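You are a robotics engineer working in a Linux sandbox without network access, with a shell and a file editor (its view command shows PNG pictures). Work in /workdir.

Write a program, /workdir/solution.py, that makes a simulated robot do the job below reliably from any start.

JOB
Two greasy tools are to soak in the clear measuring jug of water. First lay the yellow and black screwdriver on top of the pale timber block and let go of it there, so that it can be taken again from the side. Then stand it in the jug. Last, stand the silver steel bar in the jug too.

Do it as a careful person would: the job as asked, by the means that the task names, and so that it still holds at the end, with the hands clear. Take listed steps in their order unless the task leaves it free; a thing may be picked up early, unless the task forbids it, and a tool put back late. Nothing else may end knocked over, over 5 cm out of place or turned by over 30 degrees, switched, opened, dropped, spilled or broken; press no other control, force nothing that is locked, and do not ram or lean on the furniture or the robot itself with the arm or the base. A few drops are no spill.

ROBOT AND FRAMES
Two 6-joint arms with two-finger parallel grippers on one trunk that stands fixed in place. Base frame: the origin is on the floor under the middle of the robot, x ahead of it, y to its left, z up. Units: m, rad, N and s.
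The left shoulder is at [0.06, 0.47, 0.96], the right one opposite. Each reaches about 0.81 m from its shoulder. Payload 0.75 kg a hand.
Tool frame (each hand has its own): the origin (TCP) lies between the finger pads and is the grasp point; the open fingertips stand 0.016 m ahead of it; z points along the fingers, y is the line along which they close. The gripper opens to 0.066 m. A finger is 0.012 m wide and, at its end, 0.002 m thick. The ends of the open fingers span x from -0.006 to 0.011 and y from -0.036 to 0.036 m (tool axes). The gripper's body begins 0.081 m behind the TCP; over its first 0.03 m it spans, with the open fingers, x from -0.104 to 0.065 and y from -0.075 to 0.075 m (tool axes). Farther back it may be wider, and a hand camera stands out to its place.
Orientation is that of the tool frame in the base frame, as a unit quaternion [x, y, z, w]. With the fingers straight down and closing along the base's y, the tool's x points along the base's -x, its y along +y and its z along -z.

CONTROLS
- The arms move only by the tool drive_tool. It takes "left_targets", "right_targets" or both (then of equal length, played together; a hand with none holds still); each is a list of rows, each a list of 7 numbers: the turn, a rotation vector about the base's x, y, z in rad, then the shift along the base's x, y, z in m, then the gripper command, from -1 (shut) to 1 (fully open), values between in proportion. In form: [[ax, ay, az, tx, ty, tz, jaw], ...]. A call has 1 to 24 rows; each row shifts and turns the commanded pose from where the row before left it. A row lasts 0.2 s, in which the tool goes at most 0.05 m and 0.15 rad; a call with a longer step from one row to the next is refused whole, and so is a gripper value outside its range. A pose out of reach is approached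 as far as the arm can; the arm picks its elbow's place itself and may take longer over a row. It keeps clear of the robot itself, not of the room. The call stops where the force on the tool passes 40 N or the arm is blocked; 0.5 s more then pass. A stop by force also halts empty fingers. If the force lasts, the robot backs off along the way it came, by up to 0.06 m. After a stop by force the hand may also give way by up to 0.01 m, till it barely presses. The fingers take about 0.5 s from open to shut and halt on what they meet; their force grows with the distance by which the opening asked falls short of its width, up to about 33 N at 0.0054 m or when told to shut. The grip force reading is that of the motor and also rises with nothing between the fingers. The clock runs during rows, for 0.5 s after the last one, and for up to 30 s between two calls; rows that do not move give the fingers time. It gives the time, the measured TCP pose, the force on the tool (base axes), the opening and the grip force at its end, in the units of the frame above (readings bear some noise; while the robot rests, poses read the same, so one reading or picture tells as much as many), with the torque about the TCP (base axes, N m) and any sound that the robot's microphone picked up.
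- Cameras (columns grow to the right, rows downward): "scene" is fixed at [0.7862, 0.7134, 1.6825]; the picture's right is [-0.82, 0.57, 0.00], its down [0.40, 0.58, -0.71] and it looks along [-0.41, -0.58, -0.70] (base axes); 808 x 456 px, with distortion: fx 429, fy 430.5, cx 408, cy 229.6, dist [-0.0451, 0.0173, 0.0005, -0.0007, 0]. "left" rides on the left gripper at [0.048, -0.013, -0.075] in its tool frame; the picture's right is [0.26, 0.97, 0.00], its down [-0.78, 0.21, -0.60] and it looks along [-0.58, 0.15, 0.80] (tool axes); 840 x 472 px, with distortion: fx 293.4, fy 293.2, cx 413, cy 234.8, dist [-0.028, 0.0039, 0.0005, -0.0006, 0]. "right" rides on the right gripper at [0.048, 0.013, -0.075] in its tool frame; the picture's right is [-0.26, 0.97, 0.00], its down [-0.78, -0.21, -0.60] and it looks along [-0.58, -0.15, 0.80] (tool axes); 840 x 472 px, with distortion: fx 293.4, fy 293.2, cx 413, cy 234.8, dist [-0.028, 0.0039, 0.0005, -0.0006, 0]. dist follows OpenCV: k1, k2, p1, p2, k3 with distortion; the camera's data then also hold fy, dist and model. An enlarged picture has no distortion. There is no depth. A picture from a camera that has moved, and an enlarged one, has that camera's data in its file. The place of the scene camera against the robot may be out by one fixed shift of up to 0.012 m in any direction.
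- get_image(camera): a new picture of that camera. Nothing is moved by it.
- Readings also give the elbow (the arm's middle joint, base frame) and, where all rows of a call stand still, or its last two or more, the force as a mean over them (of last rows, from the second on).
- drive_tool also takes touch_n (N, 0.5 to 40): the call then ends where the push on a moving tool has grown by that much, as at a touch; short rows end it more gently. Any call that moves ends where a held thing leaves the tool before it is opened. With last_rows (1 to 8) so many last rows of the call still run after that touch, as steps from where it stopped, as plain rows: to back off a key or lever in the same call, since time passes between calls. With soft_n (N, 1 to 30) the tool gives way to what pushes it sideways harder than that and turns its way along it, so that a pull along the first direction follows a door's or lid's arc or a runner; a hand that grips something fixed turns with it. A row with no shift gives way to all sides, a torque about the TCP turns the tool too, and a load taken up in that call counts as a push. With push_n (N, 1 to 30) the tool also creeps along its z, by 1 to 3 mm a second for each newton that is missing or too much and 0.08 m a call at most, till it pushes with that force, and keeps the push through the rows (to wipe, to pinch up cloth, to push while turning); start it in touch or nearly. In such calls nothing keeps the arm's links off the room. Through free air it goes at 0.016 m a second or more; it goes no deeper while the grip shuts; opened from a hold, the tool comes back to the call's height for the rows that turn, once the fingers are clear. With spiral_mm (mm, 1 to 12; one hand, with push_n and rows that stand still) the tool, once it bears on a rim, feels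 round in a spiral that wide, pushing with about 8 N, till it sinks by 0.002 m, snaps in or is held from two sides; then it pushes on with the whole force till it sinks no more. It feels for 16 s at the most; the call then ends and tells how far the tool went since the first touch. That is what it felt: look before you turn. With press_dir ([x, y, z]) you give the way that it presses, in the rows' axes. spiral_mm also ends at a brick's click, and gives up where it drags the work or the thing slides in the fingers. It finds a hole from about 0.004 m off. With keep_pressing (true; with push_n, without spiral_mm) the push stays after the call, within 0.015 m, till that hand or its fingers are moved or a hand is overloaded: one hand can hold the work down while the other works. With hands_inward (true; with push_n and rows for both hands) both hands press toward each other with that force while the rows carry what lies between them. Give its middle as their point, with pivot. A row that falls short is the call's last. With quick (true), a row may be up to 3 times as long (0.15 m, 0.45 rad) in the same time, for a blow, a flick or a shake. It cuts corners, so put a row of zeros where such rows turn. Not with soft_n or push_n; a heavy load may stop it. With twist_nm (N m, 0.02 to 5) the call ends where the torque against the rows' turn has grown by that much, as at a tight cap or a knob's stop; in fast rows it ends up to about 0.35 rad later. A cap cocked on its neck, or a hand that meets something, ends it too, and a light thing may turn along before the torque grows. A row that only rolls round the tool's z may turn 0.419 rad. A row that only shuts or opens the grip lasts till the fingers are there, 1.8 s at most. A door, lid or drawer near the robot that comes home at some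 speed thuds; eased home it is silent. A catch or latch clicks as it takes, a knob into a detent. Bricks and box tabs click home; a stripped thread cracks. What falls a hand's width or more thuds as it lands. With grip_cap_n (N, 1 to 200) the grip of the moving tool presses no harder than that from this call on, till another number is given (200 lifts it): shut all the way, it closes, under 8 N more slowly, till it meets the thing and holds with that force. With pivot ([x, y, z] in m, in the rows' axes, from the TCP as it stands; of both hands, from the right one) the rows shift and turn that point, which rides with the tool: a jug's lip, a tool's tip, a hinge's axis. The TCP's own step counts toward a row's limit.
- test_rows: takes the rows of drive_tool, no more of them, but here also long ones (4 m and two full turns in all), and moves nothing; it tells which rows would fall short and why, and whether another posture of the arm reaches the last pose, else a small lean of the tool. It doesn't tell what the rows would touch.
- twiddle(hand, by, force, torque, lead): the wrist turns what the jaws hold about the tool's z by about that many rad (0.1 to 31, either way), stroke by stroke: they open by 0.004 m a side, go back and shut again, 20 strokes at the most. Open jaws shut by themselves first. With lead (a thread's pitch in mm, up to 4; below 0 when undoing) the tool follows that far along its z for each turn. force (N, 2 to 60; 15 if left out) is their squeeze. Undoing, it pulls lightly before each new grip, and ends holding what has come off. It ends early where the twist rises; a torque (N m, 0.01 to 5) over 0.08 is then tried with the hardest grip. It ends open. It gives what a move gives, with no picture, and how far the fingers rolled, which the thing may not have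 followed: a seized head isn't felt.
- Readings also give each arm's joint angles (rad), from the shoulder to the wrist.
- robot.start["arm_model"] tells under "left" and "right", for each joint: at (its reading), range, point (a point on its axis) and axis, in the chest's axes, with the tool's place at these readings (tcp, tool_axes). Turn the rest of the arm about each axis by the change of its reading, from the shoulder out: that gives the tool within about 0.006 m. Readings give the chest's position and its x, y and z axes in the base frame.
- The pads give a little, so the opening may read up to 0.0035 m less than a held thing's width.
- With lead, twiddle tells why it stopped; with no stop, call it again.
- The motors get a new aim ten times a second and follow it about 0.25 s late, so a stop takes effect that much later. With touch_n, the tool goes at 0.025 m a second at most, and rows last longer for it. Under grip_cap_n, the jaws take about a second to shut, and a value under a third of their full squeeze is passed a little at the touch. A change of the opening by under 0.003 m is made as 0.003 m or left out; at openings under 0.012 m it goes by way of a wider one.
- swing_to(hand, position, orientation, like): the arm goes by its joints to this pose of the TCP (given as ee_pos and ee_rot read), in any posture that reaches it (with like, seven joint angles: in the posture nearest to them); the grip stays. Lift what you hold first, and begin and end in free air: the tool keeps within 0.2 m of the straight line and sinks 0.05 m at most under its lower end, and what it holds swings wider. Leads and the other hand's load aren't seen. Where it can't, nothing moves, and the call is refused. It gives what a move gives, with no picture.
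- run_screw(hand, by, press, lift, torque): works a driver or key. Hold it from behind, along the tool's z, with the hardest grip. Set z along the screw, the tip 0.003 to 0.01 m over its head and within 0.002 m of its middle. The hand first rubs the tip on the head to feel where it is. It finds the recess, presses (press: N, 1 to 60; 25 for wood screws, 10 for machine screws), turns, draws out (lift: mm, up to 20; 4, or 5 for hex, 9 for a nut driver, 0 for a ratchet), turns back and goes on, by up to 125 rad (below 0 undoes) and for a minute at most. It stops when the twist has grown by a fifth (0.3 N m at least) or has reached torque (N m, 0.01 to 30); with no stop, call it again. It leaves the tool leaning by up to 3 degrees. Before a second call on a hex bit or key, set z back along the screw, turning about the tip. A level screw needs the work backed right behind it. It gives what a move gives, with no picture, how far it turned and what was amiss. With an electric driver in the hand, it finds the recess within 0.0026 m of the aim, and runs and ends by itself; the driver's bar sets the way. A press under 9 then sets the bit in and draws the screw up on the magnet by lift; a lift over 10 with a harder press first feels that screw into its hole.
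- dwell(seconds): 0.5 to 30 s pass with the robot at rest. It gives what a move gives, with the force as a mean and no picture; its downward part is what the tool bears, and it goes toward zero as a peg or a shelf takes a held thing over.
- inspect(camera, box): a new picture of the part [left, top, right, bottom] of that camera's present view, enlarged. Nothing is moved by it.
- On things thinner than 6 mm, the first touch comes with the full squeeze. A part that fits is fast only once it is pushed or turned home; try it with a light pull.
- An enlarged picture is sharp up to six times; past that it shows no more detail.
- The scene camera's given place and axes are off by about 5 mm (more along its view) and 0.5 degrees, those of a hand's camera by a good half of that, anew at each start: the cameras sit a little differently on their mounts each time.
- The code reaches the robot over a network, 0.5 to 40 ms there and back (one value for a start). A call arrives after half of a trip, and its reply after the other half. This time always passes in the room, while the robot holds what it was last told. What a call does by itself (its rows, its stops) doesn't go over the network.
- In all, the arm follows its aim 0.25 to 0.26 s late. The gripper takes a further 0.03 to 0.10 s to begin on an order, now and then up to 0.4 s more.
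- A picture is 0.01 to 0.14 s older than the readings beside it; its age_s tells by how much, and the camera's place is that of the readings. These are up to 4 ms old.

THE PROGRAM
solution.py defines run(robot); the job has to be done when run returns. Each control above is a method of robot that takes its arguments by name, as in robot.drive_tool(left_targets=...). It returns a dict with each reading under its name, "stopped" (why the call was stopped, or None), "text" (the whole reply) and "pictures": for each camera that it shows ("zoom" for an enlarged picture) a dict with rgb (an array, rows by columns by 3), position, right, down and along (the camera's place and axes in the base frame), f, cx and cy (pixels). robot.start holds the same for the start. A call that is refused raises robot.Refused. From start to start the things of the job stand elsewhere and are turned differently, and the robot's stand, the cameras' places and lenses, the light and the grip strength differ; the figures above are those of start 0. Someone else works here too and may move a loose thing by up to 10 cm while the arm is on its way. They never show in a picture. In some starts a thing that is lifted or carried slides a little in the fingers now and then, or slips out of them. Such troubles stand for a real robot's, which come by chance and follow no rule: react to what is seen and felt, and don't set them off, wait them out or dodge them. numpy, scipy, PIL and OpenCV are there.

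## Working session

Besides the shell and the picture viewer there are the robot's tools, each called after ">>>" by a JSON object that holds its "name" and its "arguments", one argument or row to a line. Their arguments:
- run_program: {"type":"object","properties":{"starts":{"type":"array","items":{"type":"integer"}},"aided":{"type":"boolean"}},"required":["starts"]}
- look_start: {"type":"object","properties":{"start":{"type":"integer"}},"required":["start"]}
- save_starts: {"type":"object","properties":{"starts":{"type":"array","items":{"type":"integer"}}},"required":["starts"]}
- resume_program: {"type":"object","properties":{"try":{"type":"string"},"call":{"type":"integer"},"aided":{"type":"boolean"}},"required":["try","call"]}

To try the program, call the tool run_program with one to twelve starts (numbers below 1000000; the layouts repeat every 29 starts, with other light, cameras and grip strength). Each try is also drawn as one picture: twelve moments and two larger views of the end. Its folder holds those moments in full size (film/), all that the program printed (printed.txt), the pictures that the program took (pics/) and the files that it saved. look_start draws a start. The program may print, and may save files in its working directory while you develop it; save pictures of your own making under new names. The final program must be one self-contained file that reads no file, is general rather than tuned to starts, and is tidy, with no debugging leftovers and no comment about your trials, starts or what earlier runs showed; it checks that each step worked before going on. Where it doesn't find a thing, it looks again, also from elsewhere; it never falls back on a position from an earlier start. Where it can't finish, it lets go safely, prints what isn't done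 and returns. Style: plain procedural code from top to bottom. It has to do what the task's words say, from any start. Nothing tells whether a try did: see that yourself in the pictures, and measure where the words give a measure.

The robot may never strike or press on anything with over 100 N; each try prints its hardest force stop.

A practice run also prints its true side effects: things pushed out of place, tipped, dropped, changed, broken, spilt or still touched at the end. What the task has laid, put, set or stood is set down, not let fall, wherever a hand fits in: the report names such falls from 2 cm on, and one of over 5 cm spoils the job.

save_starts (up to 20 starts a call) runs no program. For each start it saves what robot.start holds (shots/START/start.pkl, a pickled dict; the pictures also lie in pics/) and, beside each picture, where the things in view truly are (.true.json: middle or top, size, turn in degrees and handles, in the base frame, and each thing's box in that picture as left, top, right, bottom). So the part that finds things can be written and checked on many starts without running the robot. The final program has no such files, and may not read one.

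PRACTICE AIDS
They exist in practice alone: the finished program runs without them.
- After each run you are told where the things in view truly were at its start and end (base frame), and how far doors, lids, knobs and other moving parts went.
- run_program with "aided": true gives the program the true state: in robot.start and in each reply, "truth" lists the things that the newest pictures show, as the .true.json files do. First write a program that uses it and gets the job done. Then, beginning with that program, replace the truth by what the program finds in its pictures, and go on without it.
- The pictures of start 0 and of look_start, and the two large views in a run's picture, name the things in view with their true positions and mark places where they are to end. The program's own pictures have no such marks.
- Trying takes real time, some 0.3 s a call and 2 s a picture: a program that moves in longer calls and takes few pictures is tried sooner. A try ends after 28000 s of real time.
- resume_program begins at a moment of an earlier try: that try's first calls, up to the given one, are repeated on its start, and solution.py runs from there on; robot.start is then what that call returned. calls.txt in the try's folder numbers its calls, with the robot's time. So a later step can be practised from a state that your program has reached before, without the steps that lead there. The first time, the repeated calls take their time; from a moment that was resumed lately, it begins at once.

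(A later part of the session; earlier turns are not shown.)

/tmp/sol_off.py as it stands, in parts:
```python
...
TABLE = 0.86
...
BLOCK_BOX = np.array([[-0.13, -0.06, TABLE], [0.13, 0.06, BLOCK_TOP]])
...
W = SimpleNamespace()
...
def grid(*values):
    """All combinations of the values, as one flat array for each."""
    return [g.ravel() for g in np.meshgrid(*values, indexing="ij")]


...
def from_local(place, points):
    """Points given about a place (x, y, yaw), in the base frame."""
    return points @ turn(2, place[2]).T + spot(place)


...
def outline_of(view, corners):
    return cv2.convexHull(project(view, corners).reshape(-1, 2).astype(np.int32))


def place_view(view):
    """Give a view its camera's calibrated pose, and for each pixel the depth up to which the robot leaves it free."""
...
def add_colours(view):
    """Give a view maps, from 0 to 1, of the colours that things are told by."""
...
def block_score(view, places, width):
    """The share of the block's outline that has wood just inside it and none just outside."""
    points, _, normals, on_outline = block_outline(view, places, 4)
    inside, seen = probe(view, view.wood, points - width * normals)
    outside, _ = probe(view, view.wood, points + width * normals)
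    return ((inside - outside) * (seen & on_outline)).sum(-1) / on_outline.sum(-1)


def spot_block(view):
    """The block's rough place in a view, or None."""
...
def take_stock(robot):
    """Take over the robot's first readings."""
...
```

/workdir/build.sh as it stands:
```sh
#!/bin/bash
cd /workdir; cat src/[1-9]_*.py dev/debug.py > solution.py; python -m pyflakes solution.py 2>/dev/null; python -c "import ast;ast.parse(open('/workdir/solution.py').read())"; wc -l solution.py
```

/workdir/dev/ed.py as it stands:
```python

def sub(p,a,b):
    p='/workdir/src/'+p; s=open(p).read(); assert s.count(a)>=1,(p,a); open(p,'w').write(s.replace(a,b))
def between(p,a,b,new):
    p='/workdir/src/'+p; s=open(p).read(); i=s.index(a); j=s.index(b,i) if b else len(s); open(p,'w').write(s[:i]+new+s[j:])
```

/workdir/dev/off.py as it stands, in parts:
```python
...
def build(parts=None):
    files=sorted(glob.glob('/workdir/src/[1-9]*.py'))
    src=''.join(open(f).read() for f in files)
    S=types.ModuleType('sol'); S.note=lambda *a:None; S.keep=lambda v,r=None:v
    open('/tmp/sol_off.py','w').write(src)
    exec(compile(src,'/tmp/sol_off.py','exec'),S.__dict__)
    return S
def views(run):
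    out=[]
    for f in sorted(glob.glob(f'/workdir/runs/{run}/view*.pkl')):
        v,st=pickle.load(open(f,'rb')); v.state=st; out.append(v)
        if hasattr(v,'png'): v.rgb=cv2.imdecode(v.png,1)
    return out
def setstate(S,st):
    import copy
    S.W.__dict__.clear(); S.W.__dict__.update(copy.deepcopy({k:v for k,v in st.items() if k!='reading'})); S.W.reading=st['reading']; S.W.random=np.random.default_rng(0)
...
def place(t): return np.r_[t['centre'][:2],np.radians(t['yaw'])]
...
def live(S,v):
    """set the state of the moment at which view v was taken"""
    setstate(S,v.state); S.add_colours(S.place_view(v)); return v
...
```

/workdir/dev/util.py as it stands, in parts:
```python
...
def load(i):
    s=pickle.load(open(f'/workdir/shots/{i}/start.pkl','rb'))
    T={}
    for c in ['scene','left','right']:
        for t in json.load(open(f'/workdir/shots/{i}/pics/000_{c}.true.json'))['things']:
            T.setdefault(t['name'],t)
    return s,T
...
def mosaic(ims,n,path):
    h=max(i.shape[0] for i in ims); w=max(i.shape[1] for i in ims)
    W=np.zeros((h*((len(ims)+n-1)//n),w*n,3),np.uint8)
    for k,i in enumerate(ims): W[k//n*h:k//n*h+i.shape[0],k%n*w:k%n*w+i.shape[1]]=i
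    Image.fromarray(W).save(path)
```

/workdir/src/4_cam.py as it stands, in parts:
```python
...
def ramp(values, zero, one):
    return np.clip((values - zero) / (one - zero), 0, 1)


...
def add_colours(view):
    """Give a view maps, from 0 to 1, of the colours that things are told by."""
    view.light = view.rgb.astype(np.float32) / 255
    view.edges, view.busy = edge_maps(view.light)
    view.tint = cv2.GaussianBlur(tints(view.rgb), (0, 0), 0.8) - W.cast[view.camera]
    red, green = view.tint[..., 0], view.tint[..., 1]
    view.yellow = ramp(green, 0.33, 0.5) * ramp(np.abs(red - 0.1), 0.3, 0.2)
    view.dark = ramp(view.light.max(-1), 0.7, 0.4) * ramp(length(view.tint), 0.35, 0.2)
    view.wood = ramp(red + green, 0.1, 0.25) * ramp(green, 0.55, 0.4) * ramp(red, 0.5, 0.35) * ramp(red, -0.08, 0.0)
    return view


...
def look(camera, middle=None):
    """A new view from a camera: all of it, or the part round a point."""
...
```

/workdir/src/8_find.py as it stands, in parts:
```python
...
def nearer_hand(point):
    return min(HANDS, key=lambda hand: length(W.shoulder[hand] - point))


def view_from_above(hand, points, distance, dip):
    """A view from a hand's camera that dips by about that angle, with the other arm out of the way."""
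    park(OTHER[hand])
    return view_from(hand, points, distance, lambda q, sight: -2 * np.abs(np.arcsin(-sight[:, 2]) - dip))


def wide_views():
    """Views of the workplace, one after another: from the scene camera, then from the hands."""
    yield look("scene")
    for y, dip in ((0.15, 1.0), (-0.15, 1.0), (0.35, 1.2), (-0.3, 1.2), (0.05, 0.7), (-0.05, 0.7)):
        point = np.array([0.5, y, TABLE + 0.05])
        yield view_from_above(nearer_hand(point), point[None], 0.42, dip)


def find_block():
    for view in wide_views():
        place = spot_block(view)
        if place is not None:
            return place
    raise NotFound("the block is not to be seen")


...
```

View /workdir/pics/a.png

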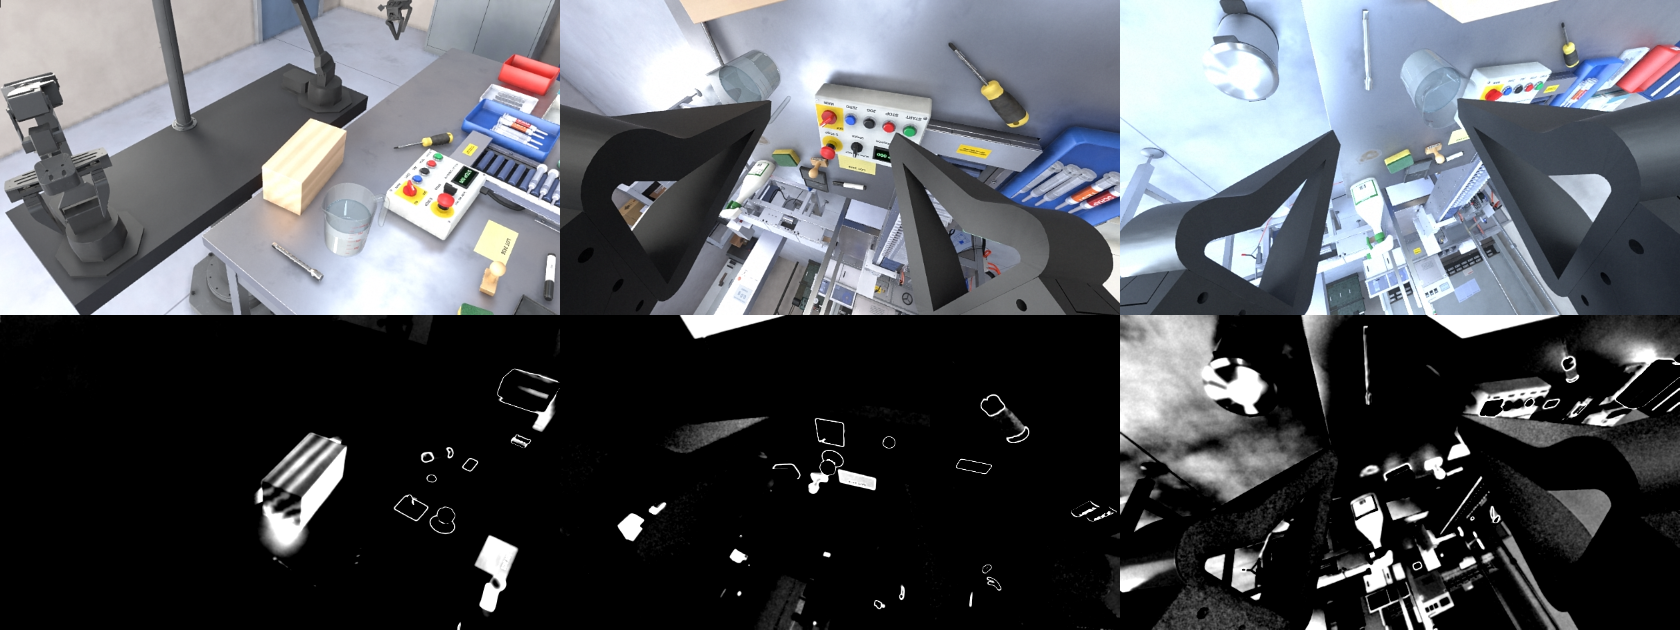

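>>> {"name": "save_starts", "arguments": {
  "starts": [200,201,202,203,204,205,206,207,208,209,210,211,212,213,214,215,216,217,218,219]
}}

```text
shots/200: start.pkl, pics/000_scene.true.json, pics/000_right.true.json, pics/000_left.true.json
shots/201: start.pkl, pics/000_scene.true.json, pics/000_right.true.json, pics/000_left.true.json
shots/202: start.pkl, pics/000_scene.true.json, pics/000_right.true.json, pics/000_left.true.json
shots/203: start.pkl, pics/000_scene.true.json, pics/000_right.true.json, pics/000_left.true.json
shots/204: start.pkl, pics/000_scene.true.json, pics/000_right.true.json, pics/000_left.true.json
shots/205: start.pkl, pics/000_scene.true.json, pics/000_right.true.json, pics/000_left.true.json
shots/206: start.pkl, pics/000_scene.true.json, pics/000_right.true.json, pics/000_left.true.json
shots/207: start.pkl, pics/000_scene.true.json, pics/000_right.true.json, pics/000_left.true.json
shots/208: start.pkl, pics/000_scene.true.json, pics/000_right.true.json, pics/000_left.true.json
shots/209: start.pkl, pics/000_scene.true.json, pics/000_right.true.json, pics/000_left.true.json
shots/210: start.pkl, pics/000_scene.true.json, pics/000_right.true.json, pics/000_left.true.json
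shots/211: start.pkl, pics/000_scene.true.json, pics/000_right.true.json, pics/000_left.true.json
shots/212: start.pkl, pics/000_scene.true.json, pics/000_right.true.json, pics/000_left.true.json
shots/213: start.pkl, pics/000_scene.true.json, pics/000_right.true.json, pics/000_left.true.json
shots/214: start.pkl, pics/000_scene.true.json, pics/000_right.true.json, pics/000_left.true.json
shots/215: start.pkl, pics/000_scene.true.json, pics/000_right.true.json, pics/000_left.true.json
shots/216: start.pkl, pics/000_scene.true.json, pics/000_right.true.json, pics/000_left.true.json
shots/217: start.pkl, pics/000_scene.true.json, pics/000_right.true.json, pics/000_left.true.json
shots/218: start.pkl, pics/000_scene.true.json, pics/000_right.true.json, pics/000_left.true.json
shots/219: start.pkl, pics/000_scene.true.json, pics/000_right.true.json, pics/000_left.true.json
```

>>> {"name": "save_starts", "arguments": {
  "starts": [220,221,222,223,224,225,226,227,228,229,230,231,232,233,234,235,236,237,238,239]
}}

```text
shots/220: start.pkl, pics/000_scene.true.json, pics/000_right.true.json, pics/000_left.true.json
shots/221: start.pkl, pics/000_scene.true.json, pics/000_right.true.json, pics/000_left.true.json
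shots/222: start.pkl, pics/000_scene.true.json, pics/000_right.true.json, pics/000_left.true.json
shots/223: start.pkl, pics/000_scene.true.json, pics/000_right.true.json, pics/000_left.true.json
shots/224: start.pkl, pics/000_scene.true.json, pics/000_right.true.json, pics/000_left.true.json
shots/225: start.pkl, pics/000_scene.true.json, pics/000_right.true.json, pics/000_left.true.json
shots/226: start.pkl, pics/000_scene.true.json, pics/000_right.true.json, pics/000_left.true.json
shots/227: start.pkl, pics/000_scene.true.json, pics/000_right.true.json, pics/000_left.true.json
shots/228: start.pkl, pics/000_scene.true.json, pics/000_right.true.json, pics/000_left.true.json
shots/229: start.pkl, pics/000_scene.true.json, pics/000_right.true.json, pics/000_left.true.json
shots/230: start.pkl, pics/000_scene.true.json, pics/000_right.true.json, pics/000_left.true.json
shots/231: start.pkl, pics/000_scene.true.json, pics/000_right.true.json, pics/000_left.true.json
shots/232: start.pkl, pics/000_scene.true.json, pics/000_right.true.json, pics/000_left.true.json
shots/233: start.pkl, pics/000_scene.true.json, pics/000_right.true.json, pics/000_left.true.json
shots/234: start.pkl, pics/000_scene.true.json, pics/000_right.true.json, pics/000_left.true.json
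shots/235: start.pkl, pics/000_scene.true.json, pics/000_right.true.json, pics/000_left.true.json
shots/236: start.pkl, pics/000_scene.true.json, pics/000_right.true.json, pics/000_left.true.json
shots/237: start.pkl, pics/000_scene.true.json, pics/000_right.true.json, pics/000_left.true.json
shots/238: start.pkl, pics/000_scene.true.json, pics/000_right.true.json, pics/000_left.true.json
shots/239: start.pkl, pics/000_scene.true.json, pics/000_right.true.json, pics/000_left.true.json
```

>>> {"name": "save_starts", "arguments": {
  "starts": [240,241,242,243,244,245,246,247,248,249,250,251,252,253,254,255,256,257,258,259]
}}

```text
shots/240: start.pkl, pics/000_scene.true.json, pics/000_right.true.json, pics/000_left.true.json
shots/241: start.pkl, pics/000_scene.true.json, pics/000_right.true.json, pics/000_left.true.json
shots/242: start.pkl, pics/000_scene.true.json, pics/000_right.true.json, pics/000_left.true.json
shots/243: start.pkl, pics/000_scene.true.json, pics/000_right.true.json, pics/000_left.true.json
shots/244: start.pkl, pics/000_scene.true.json, pics/000_right.true.json, pics/000_left.true.json
shots/245: start.pkl, pics/000_scene.true.json, pics/000_right.true.json, pics/000_left.true.json
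shots/246: start.pkl, pics/000_scene.true.json, pics/000_right.true.json, pics/000_left.true.json
shots/247: start.pkl, pics/000_scene.true.json, pics/000_right.true.json, pics/000_left.true.json
shots/248: start.pkl, pics/000_scene.true.json, pics/000_right.true.json, pics/000_left.true.json
shots/249: start.pkl, pics/000_scene.true.json, pics/000_right.true.json, pics/000_left.true.json
shots/250: start.pkl, pics/000_scene.true.json, pics/000_right.true.json, pics/000_left.true.json
shots/251: start.pkl, pics/000_scene.true.json, pics/000_right.true.json, pics/000_left.true.json
shots/252: start.pkl, pics/000_scene.true.json, pics/000_right.true.json, pics/000_left.true.json
shots/253: start.pkl, pics/000_scene.true.json, pics/000_right.true.json, pics/000_left.true.json
shots/254: start.pkl, pics/000_scene.true.json, pics/000_right.true.json, pics/000_left.true.json
shots/255: start.pkl, pics/000_scene.true.json, pics/000_right.true.json, pics/000_left.true.json
shots/256: start.pkl, pics/000_scene.true.json, pics/000_right.true.json, pics/000_left.true.json
shots/257: start.pkl, pics/000_scene.true.json, pics/000_right.true.json, pics/000_left.true.json
shots/258: start.pkl, pics/000_scene.true.json, pics/000_right.true.json, pics/000_left.true.json
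shots/259: start.pkl, pics/000_scene.true.json, pics/000_right.true.json, pics/000_left.true.json
```

>>> {"name": "save_starts", "arguments": {
  "starts": [260,261,262,263,264,265,266,267,268,269,270,271,272,273,274,275,276,277,278,279]
}}

```text
shots/260: start.pkl, pics/000_scene.true.json, pics/000_right.true.json, pics/000_left.true.json
shots/261: start.pkl, pics/000_scene.true.json, pics/000_right.true.json, pics/000_left.true.json
shots/262: start.pkl, pics/000_scene.true.json, pics/000_right.true.json, pics/000_left.true.json
shots/263: start.pkl, pics/000_scene.true.json, pics/000_right.true.json, pics/000_left.true.json
shots/264: start.pkl, pics/000_scene.true.json, pics/000_right.true.json, pics/000_left.true.json
shots/265: start.pkl, pics/000_scene.true.json, pics/000_right.true.json, pics/000_left.true.json
shots/266: start.pkl, pics/000_scene.true.json, pics/000_right.true.json, pics/000_left.true.json
shots/267: start.pkl, pics/000_scene.true.json, pics/000_right.true.json, pics/000_left.true.json
shots/268: start.pkl, pics/000_scene.true.json, pics/000_right.true.json, pics/000_left.true.json
shots/269: start.pkl, pics/000_scene.true.json, pics/000_right.true.json, pics/000_left.true.json
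shots/270: start.pkl, pics/000_scene.true.json, pics/000_right.true.json, pics/000_left.true.json
shots/271: start.pkl, pics/000_scene.true.json, pics/000_right.true.json, pics/000_left.true.json
shots/272: start.pkl, pics/000_scene.true.json, pics/000_right.true.json, pics/000_left.true.json
shots/273: start.pkl, pics/000_scene.true.json, pics/000_right.true.json, pics/000_left.true.json
shots/274: start.pkl, pics/000_scene.true.json, pics/000_right.true.json, pics/000_left.true.json
shots/275: start.pkl, pics/000_scene.true.json, pics/000_right.true.json, pics/000_left.true.json
shots/276: start.pkl, pics/000_scene.true.json, pics/000_right.true.json, pics/000_left.true.json
shots/277: start.pkl, pics/000_scene.true.json, pics/000_right.true.json, pics/000_left.true.json
shots/278: start.pkl, pics/000_scene.true.json, pics/000_right.true.json, pics/000_left.true.json
shots/279: start.pkl, pics/000_scene.true.json, pics/000_right.true.json, pics/000_left.true.json
```

>>> {"name": "save_starts", "arguments": {
  "starts": [280,281,282,283,284,285,286,287,288,289,290,291,292,293,294,295,296,297,298,120]
}}

```text
shots/280: start.pkl, pics/000_scene.true.json, pics/000_right.true.json, pics/000_left.true.json
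shots/281: start.pkl, pics/000_scene.true.json, pics/000_right.true.json, pics/000_left.true.json
shots/282: start.pkl, pics/000_scene.true.json, pics/000_right.true.json, pics/000_left.true.json
shots/283: start.pkl, pics/000_scene.true.json, pics/000_right.true.json, pics/000_left.true.json
shots/284: start.pkl, pics/000_scene.true.json, pics/000_right.true.json, pics/000_left.true.json
shots/285: start.pkl, pics/000_scene.true.json, pics/000_right.true.json, pics/000_left.true.json
shots/286: start.pkl, pics/000_scene.true.json, pics/000_right.true.json, pics/000_left.true.json
shots/287: start.pkl, pics/000_scene.true.json, pics/000_right.true.json, pics/000_left.true.json
shots/288: start.pkl, pics/000_scene.true.json, pics/000_right.true.json, pics/000_left.true.json
shots/289: start.pkl, pics/000_scene.true.json, pics/000_right.true.json, pics/000_left.true.json
shots/290: start.pkl, pics/000_scene.true.json, pics/000_right.true.json, pics/000_left.true.json
shots/291: start.pkl, pics/000_scene.true.json, pics/000_right.true.json, pics/000_left.true.json
shots/292: start.pkl, pics/000_scene.true.json, pics/000_right.true.json, pics/000_left.true.json
shots/293: start.pkl, pics/000_scene.true.json, pics/000_right.true.json, pics/000_left.true.json
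shots/294: start.pkl, pics/000_scene.true.json, pics/000_right.true.json, pics/000_left.true.json
shots/295: start.pkl, pics/000_scene.true.json, pics/000_right.true.json, pics/000_left.true.json
shots/296: start.pkl, pics/000_scene.true.json, pics/000_right.true.json, pics/000_left.true.json
shots/297: start.pkl, pics/000_scene.true.json, pics/000_right.true.json, pics/000_left.true.json
shots/298: start.pkl, pics/000_scene.true.json, pics/000_right.true.json, pics/000_left.true.json
shots/120: start.pkl, pics/000_scene.true.json, pics/000_right.true.json, pics/000_left.true.json
```

```bash
cd /workdir/dev; cat util.py | head -30; head -c 600 ../shots/200/pics/000_scene.true.json; cat > shot.py <<'EOF'
from off import *
import json
STARTS=sorted(int(os.path.basename(d)) for d in glob.glob('/workdir/shots/*') if os.path.basename(d).isdigit())
def shot(S,n):
    st=pickle.load(open(f'/workdir/shots/{n}/start.pkl','rb'))
    S.take_stock(types.SimpleNamespace(start=st))
    T={}
    for c in ('left','right','scene'):
        j=json.load(open(f'/workdir/shots/{n}/pics/000_{c}.true.json'))
        for t in (j if isinstance(j,list) else j['things']): T[t['name']]=t
    g=lambda k:next((t for m,t in T.items() if k in m),None)
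    return {c:S.add_colours(v) for c,v in S.W.whole.items()},g
EOF
cat > t_light.py <<'EOF'
from shot import *
S=build(); W=S.W; R=[]
for n in STARTS:
    V,g=shot(S,n); v=V['scene']; t=g('timber'); P=place(t)
    b=S.spot_block(v)
    sc=S.block_score(v,b if b is not None else P,.012)
    R.append((n,sc,-1 if b is None else 1000*np.hypot(*(b-P)[:2]),[np.median(x.rgb[x.free>1]) for x in V.values()],[(x.rgb.max(-1)>250).mean() for x in V.values()],[W.cast[c].sum() for c in V]))
pickle.dump(R,open('/tmp/light.pk','wb'))
f=lambda r:print(r[0],'%.2f %.0f'%r[1:3],*map(np.array,r[3:]))
for r in sorted(R,key=lambda r:r[1])[:16]: f(r)
print('far'); [f(r) for r in R if r[2]>25]
print('bright',[r[0] for r in sorted(R,key=lambda r:-sum(r[4]))[:14]])
print('dark',[r[0] for r in sorted(R,key=lambda r:sum(r[3]))[:14]])
print('warm',[r[0] for r in sorted(R,key=lambda r:-max(r[5]))[:10]])
print('cold',[r[0] for r in sorted(R,key=lambda r:min(r[5]))[:10]])
EOF
python t_light.py
```

```text
import json,pickle,numpy as np,cv2
from PIL import Image
def load(i):
    s=pickle.load(open(f'/workdir/shots/{i}/start.pkl','rb'))
    T={}
    for c in ['scene','left','right']:
        for t in json.load(open(f'/workdir/shots/{i}/pics/000_{c}.true.json'))['things']:
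            T.setdefault(t['name'],t)
    return s,T
def project(c,P):
    P=np.asarray(P,float)-np.asarray(c['position'])
    z=P@np.asarray(c['along']); x=P@np.asarray(c['right'])/z; y=P@np.asarray(c['down'])/z
    if c.get('dist') is not None:
        k1,k2,p1,p2,k3=c['dist']; r=x*x+y*y; g=1+k1*r+k2*r*r+k3*r**3
        x,y=x*g+2*p1*x*y+p2*(r+2*x*x), y*g+p1*(r+2*y*y)+2*p2*x*y
    return np.stack([c['f']*x+c['cx'],c.get('fy',c['f'])*y+c['cy']],-1)
def boxpts(t):
    a=np.radians(t['yaw']); R=np.array([[np.cos(a),-np.sin(a),0],[np.sin(a),np.cos(a),0],[0,0,1]])
    s=np.array(t['size'])/2
    return np.array([np.array(t['centre'])+R@(s*[i,j,k]) for i in(-1,1) for j in(-1,1) for k in(-1,1)])
def drawbox(im,c,t,col=(255,0,0),sc=1):
    p=(project(c,boxpts(t))+.5)*sc-.5
    for a in range(8):
        for b in (1,2,4):
            if not a&b: cv2.line(im,tuple(np.round(p[a]).astype(int)),tuple(np.round(p[a|b]).astype(int)),col,1)
def mosaic(ims,n,path):
    h=max(i.shape[0] for i in ims); w=max(i.shape[1] for i in ims)
    W=np.zeros((h*((len(ims)+n-1)//n),w*n,3),np.uint8)
    for k,i in enumerate(ims): W[k//n*h:k//n*h+i.shape[0],k%n*w:k%n*w+i.shape[1]]=i
    Image.fromarray(W).save(path)
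{"time_s": 0.0, "things": [{"name": "cross screwdriver", "centre": [0.398, 0.412, 0.875], "size": [0.204, 0.034, 0.031], "yaw": 162.0, "tilt": 0, "foot_top_z": [0.86, 0.891], "handles": [[0.452, 0.395, 0.875]], "box": [501, 353, 580, 414]}, {"name": "small pale timber block", "centre": [0.335, 0.209, 0.92], "size": [0.26, 0.12, 0.12], "yaw": 34.0, "tilt": 0, "foot_top_z": [0.86, 0.98], "box": [438, 225, 510, 364]}, {"name": "measuring jug", "centre": [0.538, -0.17, 0.932], "size": [0.173, 0.12, 0.145], "yaw": -71.0, "tilt": 0, "foot_top_z": [0.86, 1.005], "handles": [[0.564, -0.246, 0.94]], "b216 0.55 15 [146. 160. 148.] [0.105 0.001 0.003] [-0.197 -0.195 -0.133]
120 0.63 16 [179. 175. 171.] [0.177 0.09  0.134] [-0.091 -0.292 -0.051]
238 0.69 28 [130. 167. 103.] [0.    0.    0.012] [-0.049 -0.125  0.011]
260 0.72 13 [182. 179. 141.] [0.125 0.06  0.001] [-0.067 -0.053 -0.072]
217 0.73 2 [150. 166. 130.] [0.012 0.002 0.013] [-0.122 -0.137 -0.139]
14 0.73 6 [142. 151. 118.] [0.041 0.    0.005] [-0.195 -0.132 -0.166]
234 0.73 14 [127. 159. 114.] [0.    0.004 0.015] [-0.065 -0.101 -0.107]
279 0.74 2 [165. 168. 139.] [0.061 0.045 0.003] [-0.069 -0.041 -0.046]
231 0.74 6 [139. 144. 116.] [0.034 0.    0.   ] [-0.087 -0.149 -0.081]
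246 0.75 6 [140. 180. 114.] [0.    0.032 0.   ] [-0.028 -0.045 -0.053]
284 0.75 10 [147. 215. 159.] [0.001 0.227 0.03 ] [-0.076 -0.077 -0.079]
17 0.77 11 [155. 165. 127.] [0.    0.004 0.   ] [-0.029 -0.06  -0.072]
275 0.78 7 [164. 202. 136.] [0.046 0.053 0.009] [-0.105 -0.089 -0.068]
206 0.78 22 [134. 173. 136.] [0.    0.034 0.003] [-0.043 -0.013  0.011]
250 0.79 8 [152. 180. 123.] [0.023 0.13  0.021] [-0.13  -0.124 -0.119]
254 0.79 8 [170. 173. 164.] [0.036 0.    0.055] [-0.143 -0.137 -0.078]
far
28 0.81 28 [168. 217. 136.] [0.043 0.255 0.012] [-0.127 -0.106 -0.076]
29 0.85 27 [154. 174. 135.] [0.009 0.032 0.016] [-0.058 -0.091 -0.004]
202 0.87 31 [143. 212. 174.] [0.    0.216 0.11 ] [-0.146 -0.085 -0.044]
214 0.89 25 [166. 181. 114.] [0.083 0.032 0.   ] [-0.103 -0.133  0.026]
238 0.69 28 [130. 167. 103.] [0.    0.    0.012] [-0.049 -0.125  0.011]
243 0.86 36 [135. 175. 109.] [0.    0.006 0.016] [-0.041 -0.094 -0.137]
247 0.86 33 [172. 191. 141.] [0.041 0.056 0.025] [-0.081 -0.06  -0.058]
261 0.90 33 [189. 187. 116.] [0.183 0.014 0.003] [-0.209 -0.15  -0.11 ]
264 0.84 27 [169. 192. 133.] [0.111 0.114 0.01 ] [-0.088 -0.094 -0.002]
289 0.81 27 [174. 166. 145.] [0.077 0.044 0.032] [-0.061 -0.047 -0.075]
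bright [278, 5, 20, 120, 218, 22, 10, 202, 220, 28, 274, 12, 287, 1]
dark [242, 267, 231, 234, 238, 282, 226, 14, 3, 39, 243, 221, 11, 248]
warm [286, 222, 37, 4, 223, 258, 270, 274, 295, 226]
cold [120, 26, 280, 220, 5, 276, 261, 31, 237, 216]
```

```bash
cd /workdir/dev; cat > v_shots.py <<'EOF'
from shot import *
S=build(); W=S.W; ims=[]
for n in map(int,sys.argv[1:]):
    V,g=shot(S,n)
    for c in ('scene','left','right'): ims.append(cv2.resize(V[c].rgb,(448,252),interpolation=cv2.INTER_AREA))
    cv2.putText(ims[-3],str(n),(3,15),0,.5,(0,255,0),2)
    ims.append(cv2.resize(np.repeat((V['scene'].wood*255).astype(np.uint8)[...,None],3,2),(448,252)))
mosaic(ims,4,'/workdir/pics/a.png')
EOF
rm -f ../pics/a.png; python v_shots.py 120 216 278 218 242 286
```

```text
(no output)
```

View /workdir/pics/a.png

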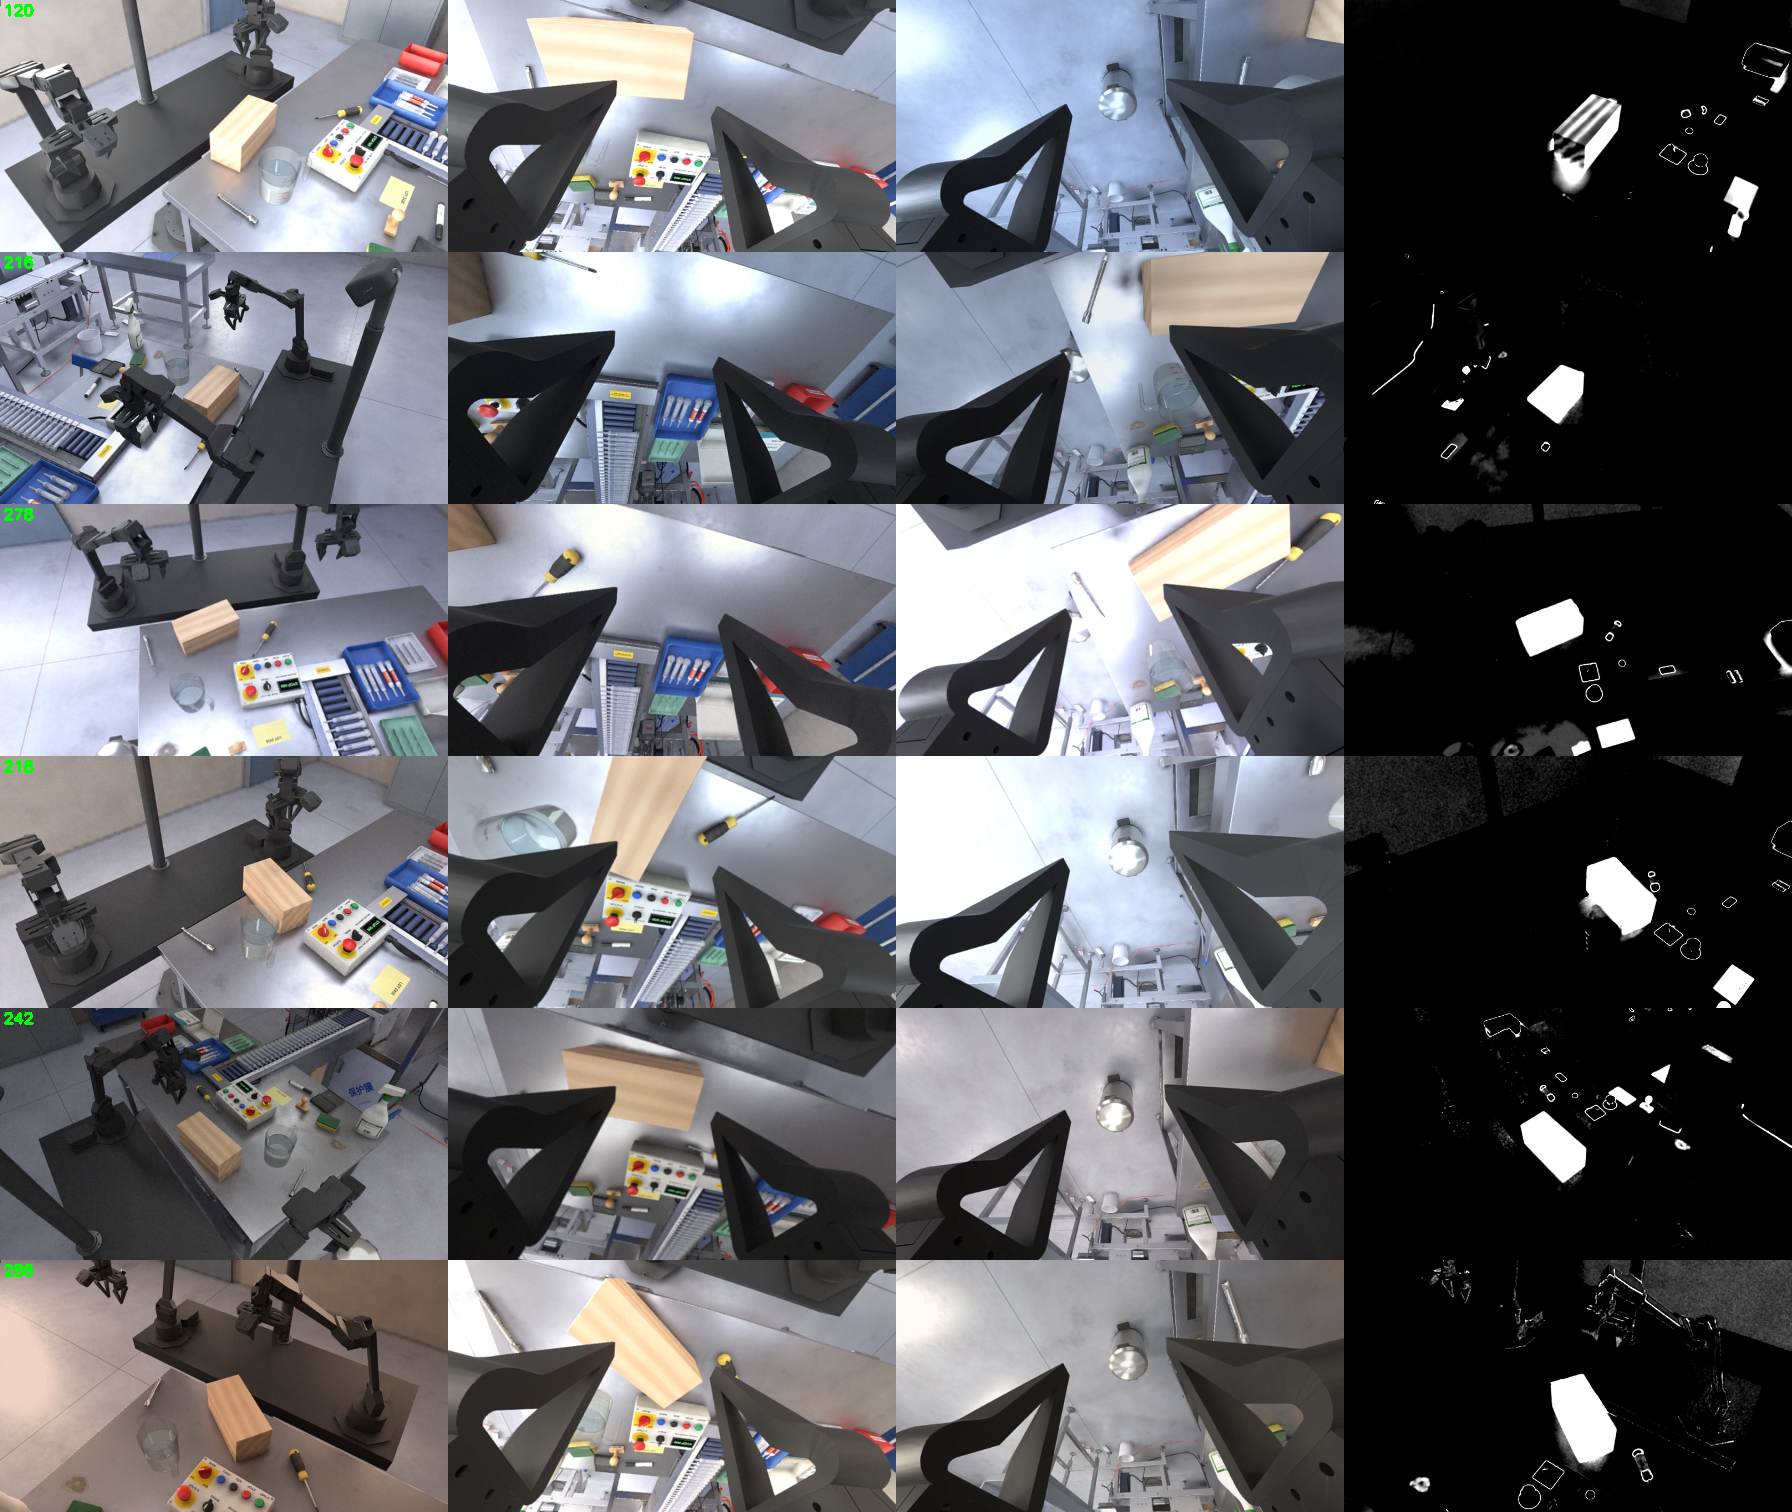

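```bash
cd /workdir/dev; cat > t_tint.py <<'EOF'
from shot import *
S=build(); W=S.W; I=[];O=[]
def add(v,P,m=9):
    c=np.stack(S.grid((0,1),(0,1),(0,1)),-1),np.arange(3)
    M=np.zeros(v.rgb.shape[:2],np.uint8); cv2.fillConvexPoly(M,S.outline_of(v,S.from_local(P,S.BLOCK_BOX[c])),1)
    ins=(cv2.erode(M,np.ones((m,m)))>0)&(v.free>1); out=(cv2.dilate(M,np.ones((41,41)))>0)&(cv2.dilate(M,np.ones((m,m)))==0)&(v.free>1)
    F=np.dstack([v.rgb.max(-1),v.rgb[...,1],v.tint.sum(-1),v.tint.sum(-1)+W.cast[v.camera].sum(),v.tint[...,0],v.wood])
    I.append(F[ins][::37]);O.append(F[out][::17])
for r in sorted(glob.glob('/workdir/runs/0*')):
    fs=sorted(glob.glob(r+'/view*.pkl'))[:13]
    vs=[]
    for f in fs:
        v,st=pickle.load(open(f,'rb')); v.rgb=cv2.imdecode(v.png,1); vs.append(v)
    if not vs or st['block'] is None: continue
    setstate(S,st)
    for v in vs:
        if v.tag=='calib': add(S.add_colours(S.place_view(v)),W.block)
V,g=shot(S,120); add(V['scene'],S.spot_block(V['scene'])); print(np.percentile(I[-1],[5,25,50,75],axis=0))
I=np.concatenate(I);O=np.concatenate(O)
for a,b in zip([0,60,100,150,190,210,220,230,240,245,250],[60,100,150,190,210,220,230,240,245,250,256]):
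    i=I[(I[:,1]>=a)&(I[:,1]<b)];o=O[(O[:,1]>=a)&(O[:,1]<b)]
    print(a,len(i),len(o),'in',np.percentile(i[:,2],[1,10,50]),'raw',np.percentile(i[:,3],[1,10,50]),'red',np.percentile(i[:,4],[1]),'%.2f'%i[:,5].mean(),'out',np.percentile(o[:,2],[50,75,90]),'raw',np.percentile(o[:,3],[50,75,90]),'%.2f'%o[:,5].mean())
EOF
python t_tint.py
```

```text
[[178.    151.5     0.084   0.033   0.01    0.   ]
 [252.    233.      0.153   0.102   0.011   0.357]
 [255.    250.      0.208   0.157   0.03    0.72 ]
 [255.    255.      0.279   0.228   0.082   1.   ]]
0 653 20088 in [0.223 0.36  0.417] raw [0.07  0.259 0.31 ] red [0.09] 0.99 out [0.031 0.07  0.2  ] raw [-0.03   0.024  0.14 ] 0.07
60 16735 60226 in [0.346 0.382 0.419] raw [0.17  0.244 0.364] red [0.153] 1.00 out [0.051 0.12  0.232] raw [-0.     0.074  0.164] 0.16
100 53228 105897 in [0.317 0.379 0.424] raw [0.155 0.266 0.352] red [0.134] 1.00 out [0.044 0.102 0.185] raw [-0.029  0.037  0.13 ] 0.12
150 106889 64385 in [0.296 0.338 0.384] raw [0.162 0.215 0.307] red [0.12] 1.00 out [0.014 0.059 0.117] raw [-0.059 -0.004  0.063] 0.04
190 87738 19683 in [0.278 0.321 0.361] raw [0.128 0.2   0.291] red [0.099] 1.00 out [0.014 0.055 0.101] raw [-0.056 -0.003  0.066] 0.02
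210 36894 7846 in [0.258 0.293 0.346] raw [0.093 0.184 0.276] red [0.074] 1.00 out [0.023 0.06  0.098] raw [-0.052 -0.006  0.061] 0.02
220 24060 6910 in [0.223 0.276 0.333] raw [0.065 0.174 0.252] red [0.033] 0.99 out [0.028 0.062 0.101] raw [-0.049 -0.006  0.049] 0.02
230 15027 6056 in [0.177 0.24  0.304] raw [0.083 0.148 0.21 ] red [-0.004] 0.97 out [0.032 0.063 0.105] raw [-0.048 -0.005  0.043] 0.03
240 4978 2335 in [0.152 0.21  0.281] raw [0.11  0.132 0.175] red [-0.025] 0.93 out [0.042 0.071 0.098] raw [-0.035  0.006  0.041] 0.02
245 3691 2196 in [0.141 0.189 0.266] raw [0.089 0.113 0.149] red [-0.003] 0.89 out [0.059 0.095 0.12 ] raw [-0.025  0.018  0.033] 0.04
250 5267 6857 in [0.064 0.14  0.22 ] raw [-0.     0.025  0.102] red [-0.024] 0.72 out [0.053 0.094 0.13 ] raw [-0.     0.001  0.014] 0.05
```

```bash
cd /workdir/dev && cat > /tmp/e.py <<'EOF'
from ed import *
sub('4_cam.py','''    view.wood = ramp(red + green, 0.1, 0.25) * ramp(green, 0.55, 0.4) * ramp(red, 0.5, 0.35) * ramp(red, -0.08, 0.0)
''','''    # Glare bleaches the wood and the colour cast alike; what is plain white may be wood or not.
    glare = ramp(view.light[..., 1], 0.88, 1.0)
    warmth = (red + green + glare * W.cast[view.camera].sum()) * (1 + 2 * glare)
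    view.wood = np.maximum(ramp(warmth, 0.1, 0.25) * ramp(green, 0.55, 0.4) * ramp(red, 0.5, 0.35) * ramp(red, -0.08, 0.0),
                           0.5 * ramp(view.light[..., 1], 0.98, 1.0))
''')
between('8_find.py','def wide_views():','def find_block','''def wide_views(x):
    """Views of the workplace, one after another: from the scene camera, then from the hands onto what is about that far ahead."""
    yield look("scene")
    for more, y, dip in ((0, 0.1, 1.0), (0, -0.1, 1.0), (0, 0.3, 1.2), (0, -0.3, 1.2), (0.1, 0.05, 0.7), (-0.1, -0.05, 0.7)):
        point = np.array([x + more, y, TABLE + 0.05])
        yield view_from_above(nearer_hand(point), point[None], 0.42, dip)


''')
sub('8_find.py','''def find_block():
    for view in wide_views():''','''def find_block():
    for view in wide_views(0.33):''')
sub('8_find.py','wide_views():','wide_views(0.53):')
EOF
PYTHONPATH=. python /tmp/e.py; python t_tint.py | tail -5; python t_light.py | head -5; cat > /tmp/t.py <<'EOF'
from off import *
S=build(); W=S.W
v=live(S,views('020_start120')[0]); b=S.spot_block(v); print(b,S.block_score(v,b,.012))
EOF
PYTHONPATH=. python /tmp/t.py; cd ..; ./build.sh
```

```text
220 24058 6910 in [0.223 0.276 0.333] raw [0.065 0.174 0.252] red [0.033] 1.00 out [0.028 0.062 0.101] raw [-0.049 -0.006  0.049] 0.03
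230 15025 6056 in [0.177 0.24  0.304] raw [0.083 0.148 0.21 ] red [-0.004] 1.00 out [0.032 0.063 0.105] raw [-0.048 -0.005  0.043] 0.04
240 4980 2335 in [0.152 0.21  0.281] raw [0.11  0.132 0.175] red [-0.025] 0.99 out [0.042 0.071 0.098] raw [-0.035  0.006  0.041] 0.03
245 3691 2196 in [0.141 0.189 0.266] raw [0.089 0.113 0.149] red [-0.003] 1.00 out [0.059 0.095 0.12 ] raw [-0.025  0.018  0.033] 0.03
250 5276 6857 in [0.063 0.141 0.22 ] raw [-0.     0.025  0.102] red [-0.024] 0.83 out [0.053 0.094 0.13 ] raw [-0.     0.001  0.014] 0.39
216 0.55 15 [146. 160. 148.] [0.105 0.001 0.003] [-0.197 -0.195 -0.133]
238 0.69 28 [130. 167. 103.] [0.    0.    0.012] [-0.049 -0.125  0.011]
260 0.72 12 [182. 179. 141.] [0.125 0.06  0.001] [-0.067 -0.053 -0.072]
217 0.73 2 [150. 166. 130.] [0.012 0.002 0.013] [-0.122 -0.137 -0.139]
14 0.73 6 [142. 151. 118.] [0.041 0.    0.005] [-0.195 -0.132 -0.166]
1772 solution.pyTraceback (most recent call last):
  File "/tmp/t.py", line 1, in <module>
    from off import *
  File "/workdir/dev/off.py", line 1, in <module>
    import sys,glob,pickle,numpy as np,cv2,time,os
ModuleNotFoundError: No module named 'cv2'
```

```bash
cd /workdir/dev && PYTHONPATH=.:$PYTHONPATH python /tmp/t.py
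```

```text
[0.322 0.038 1.758] 0.7959260940551758
```

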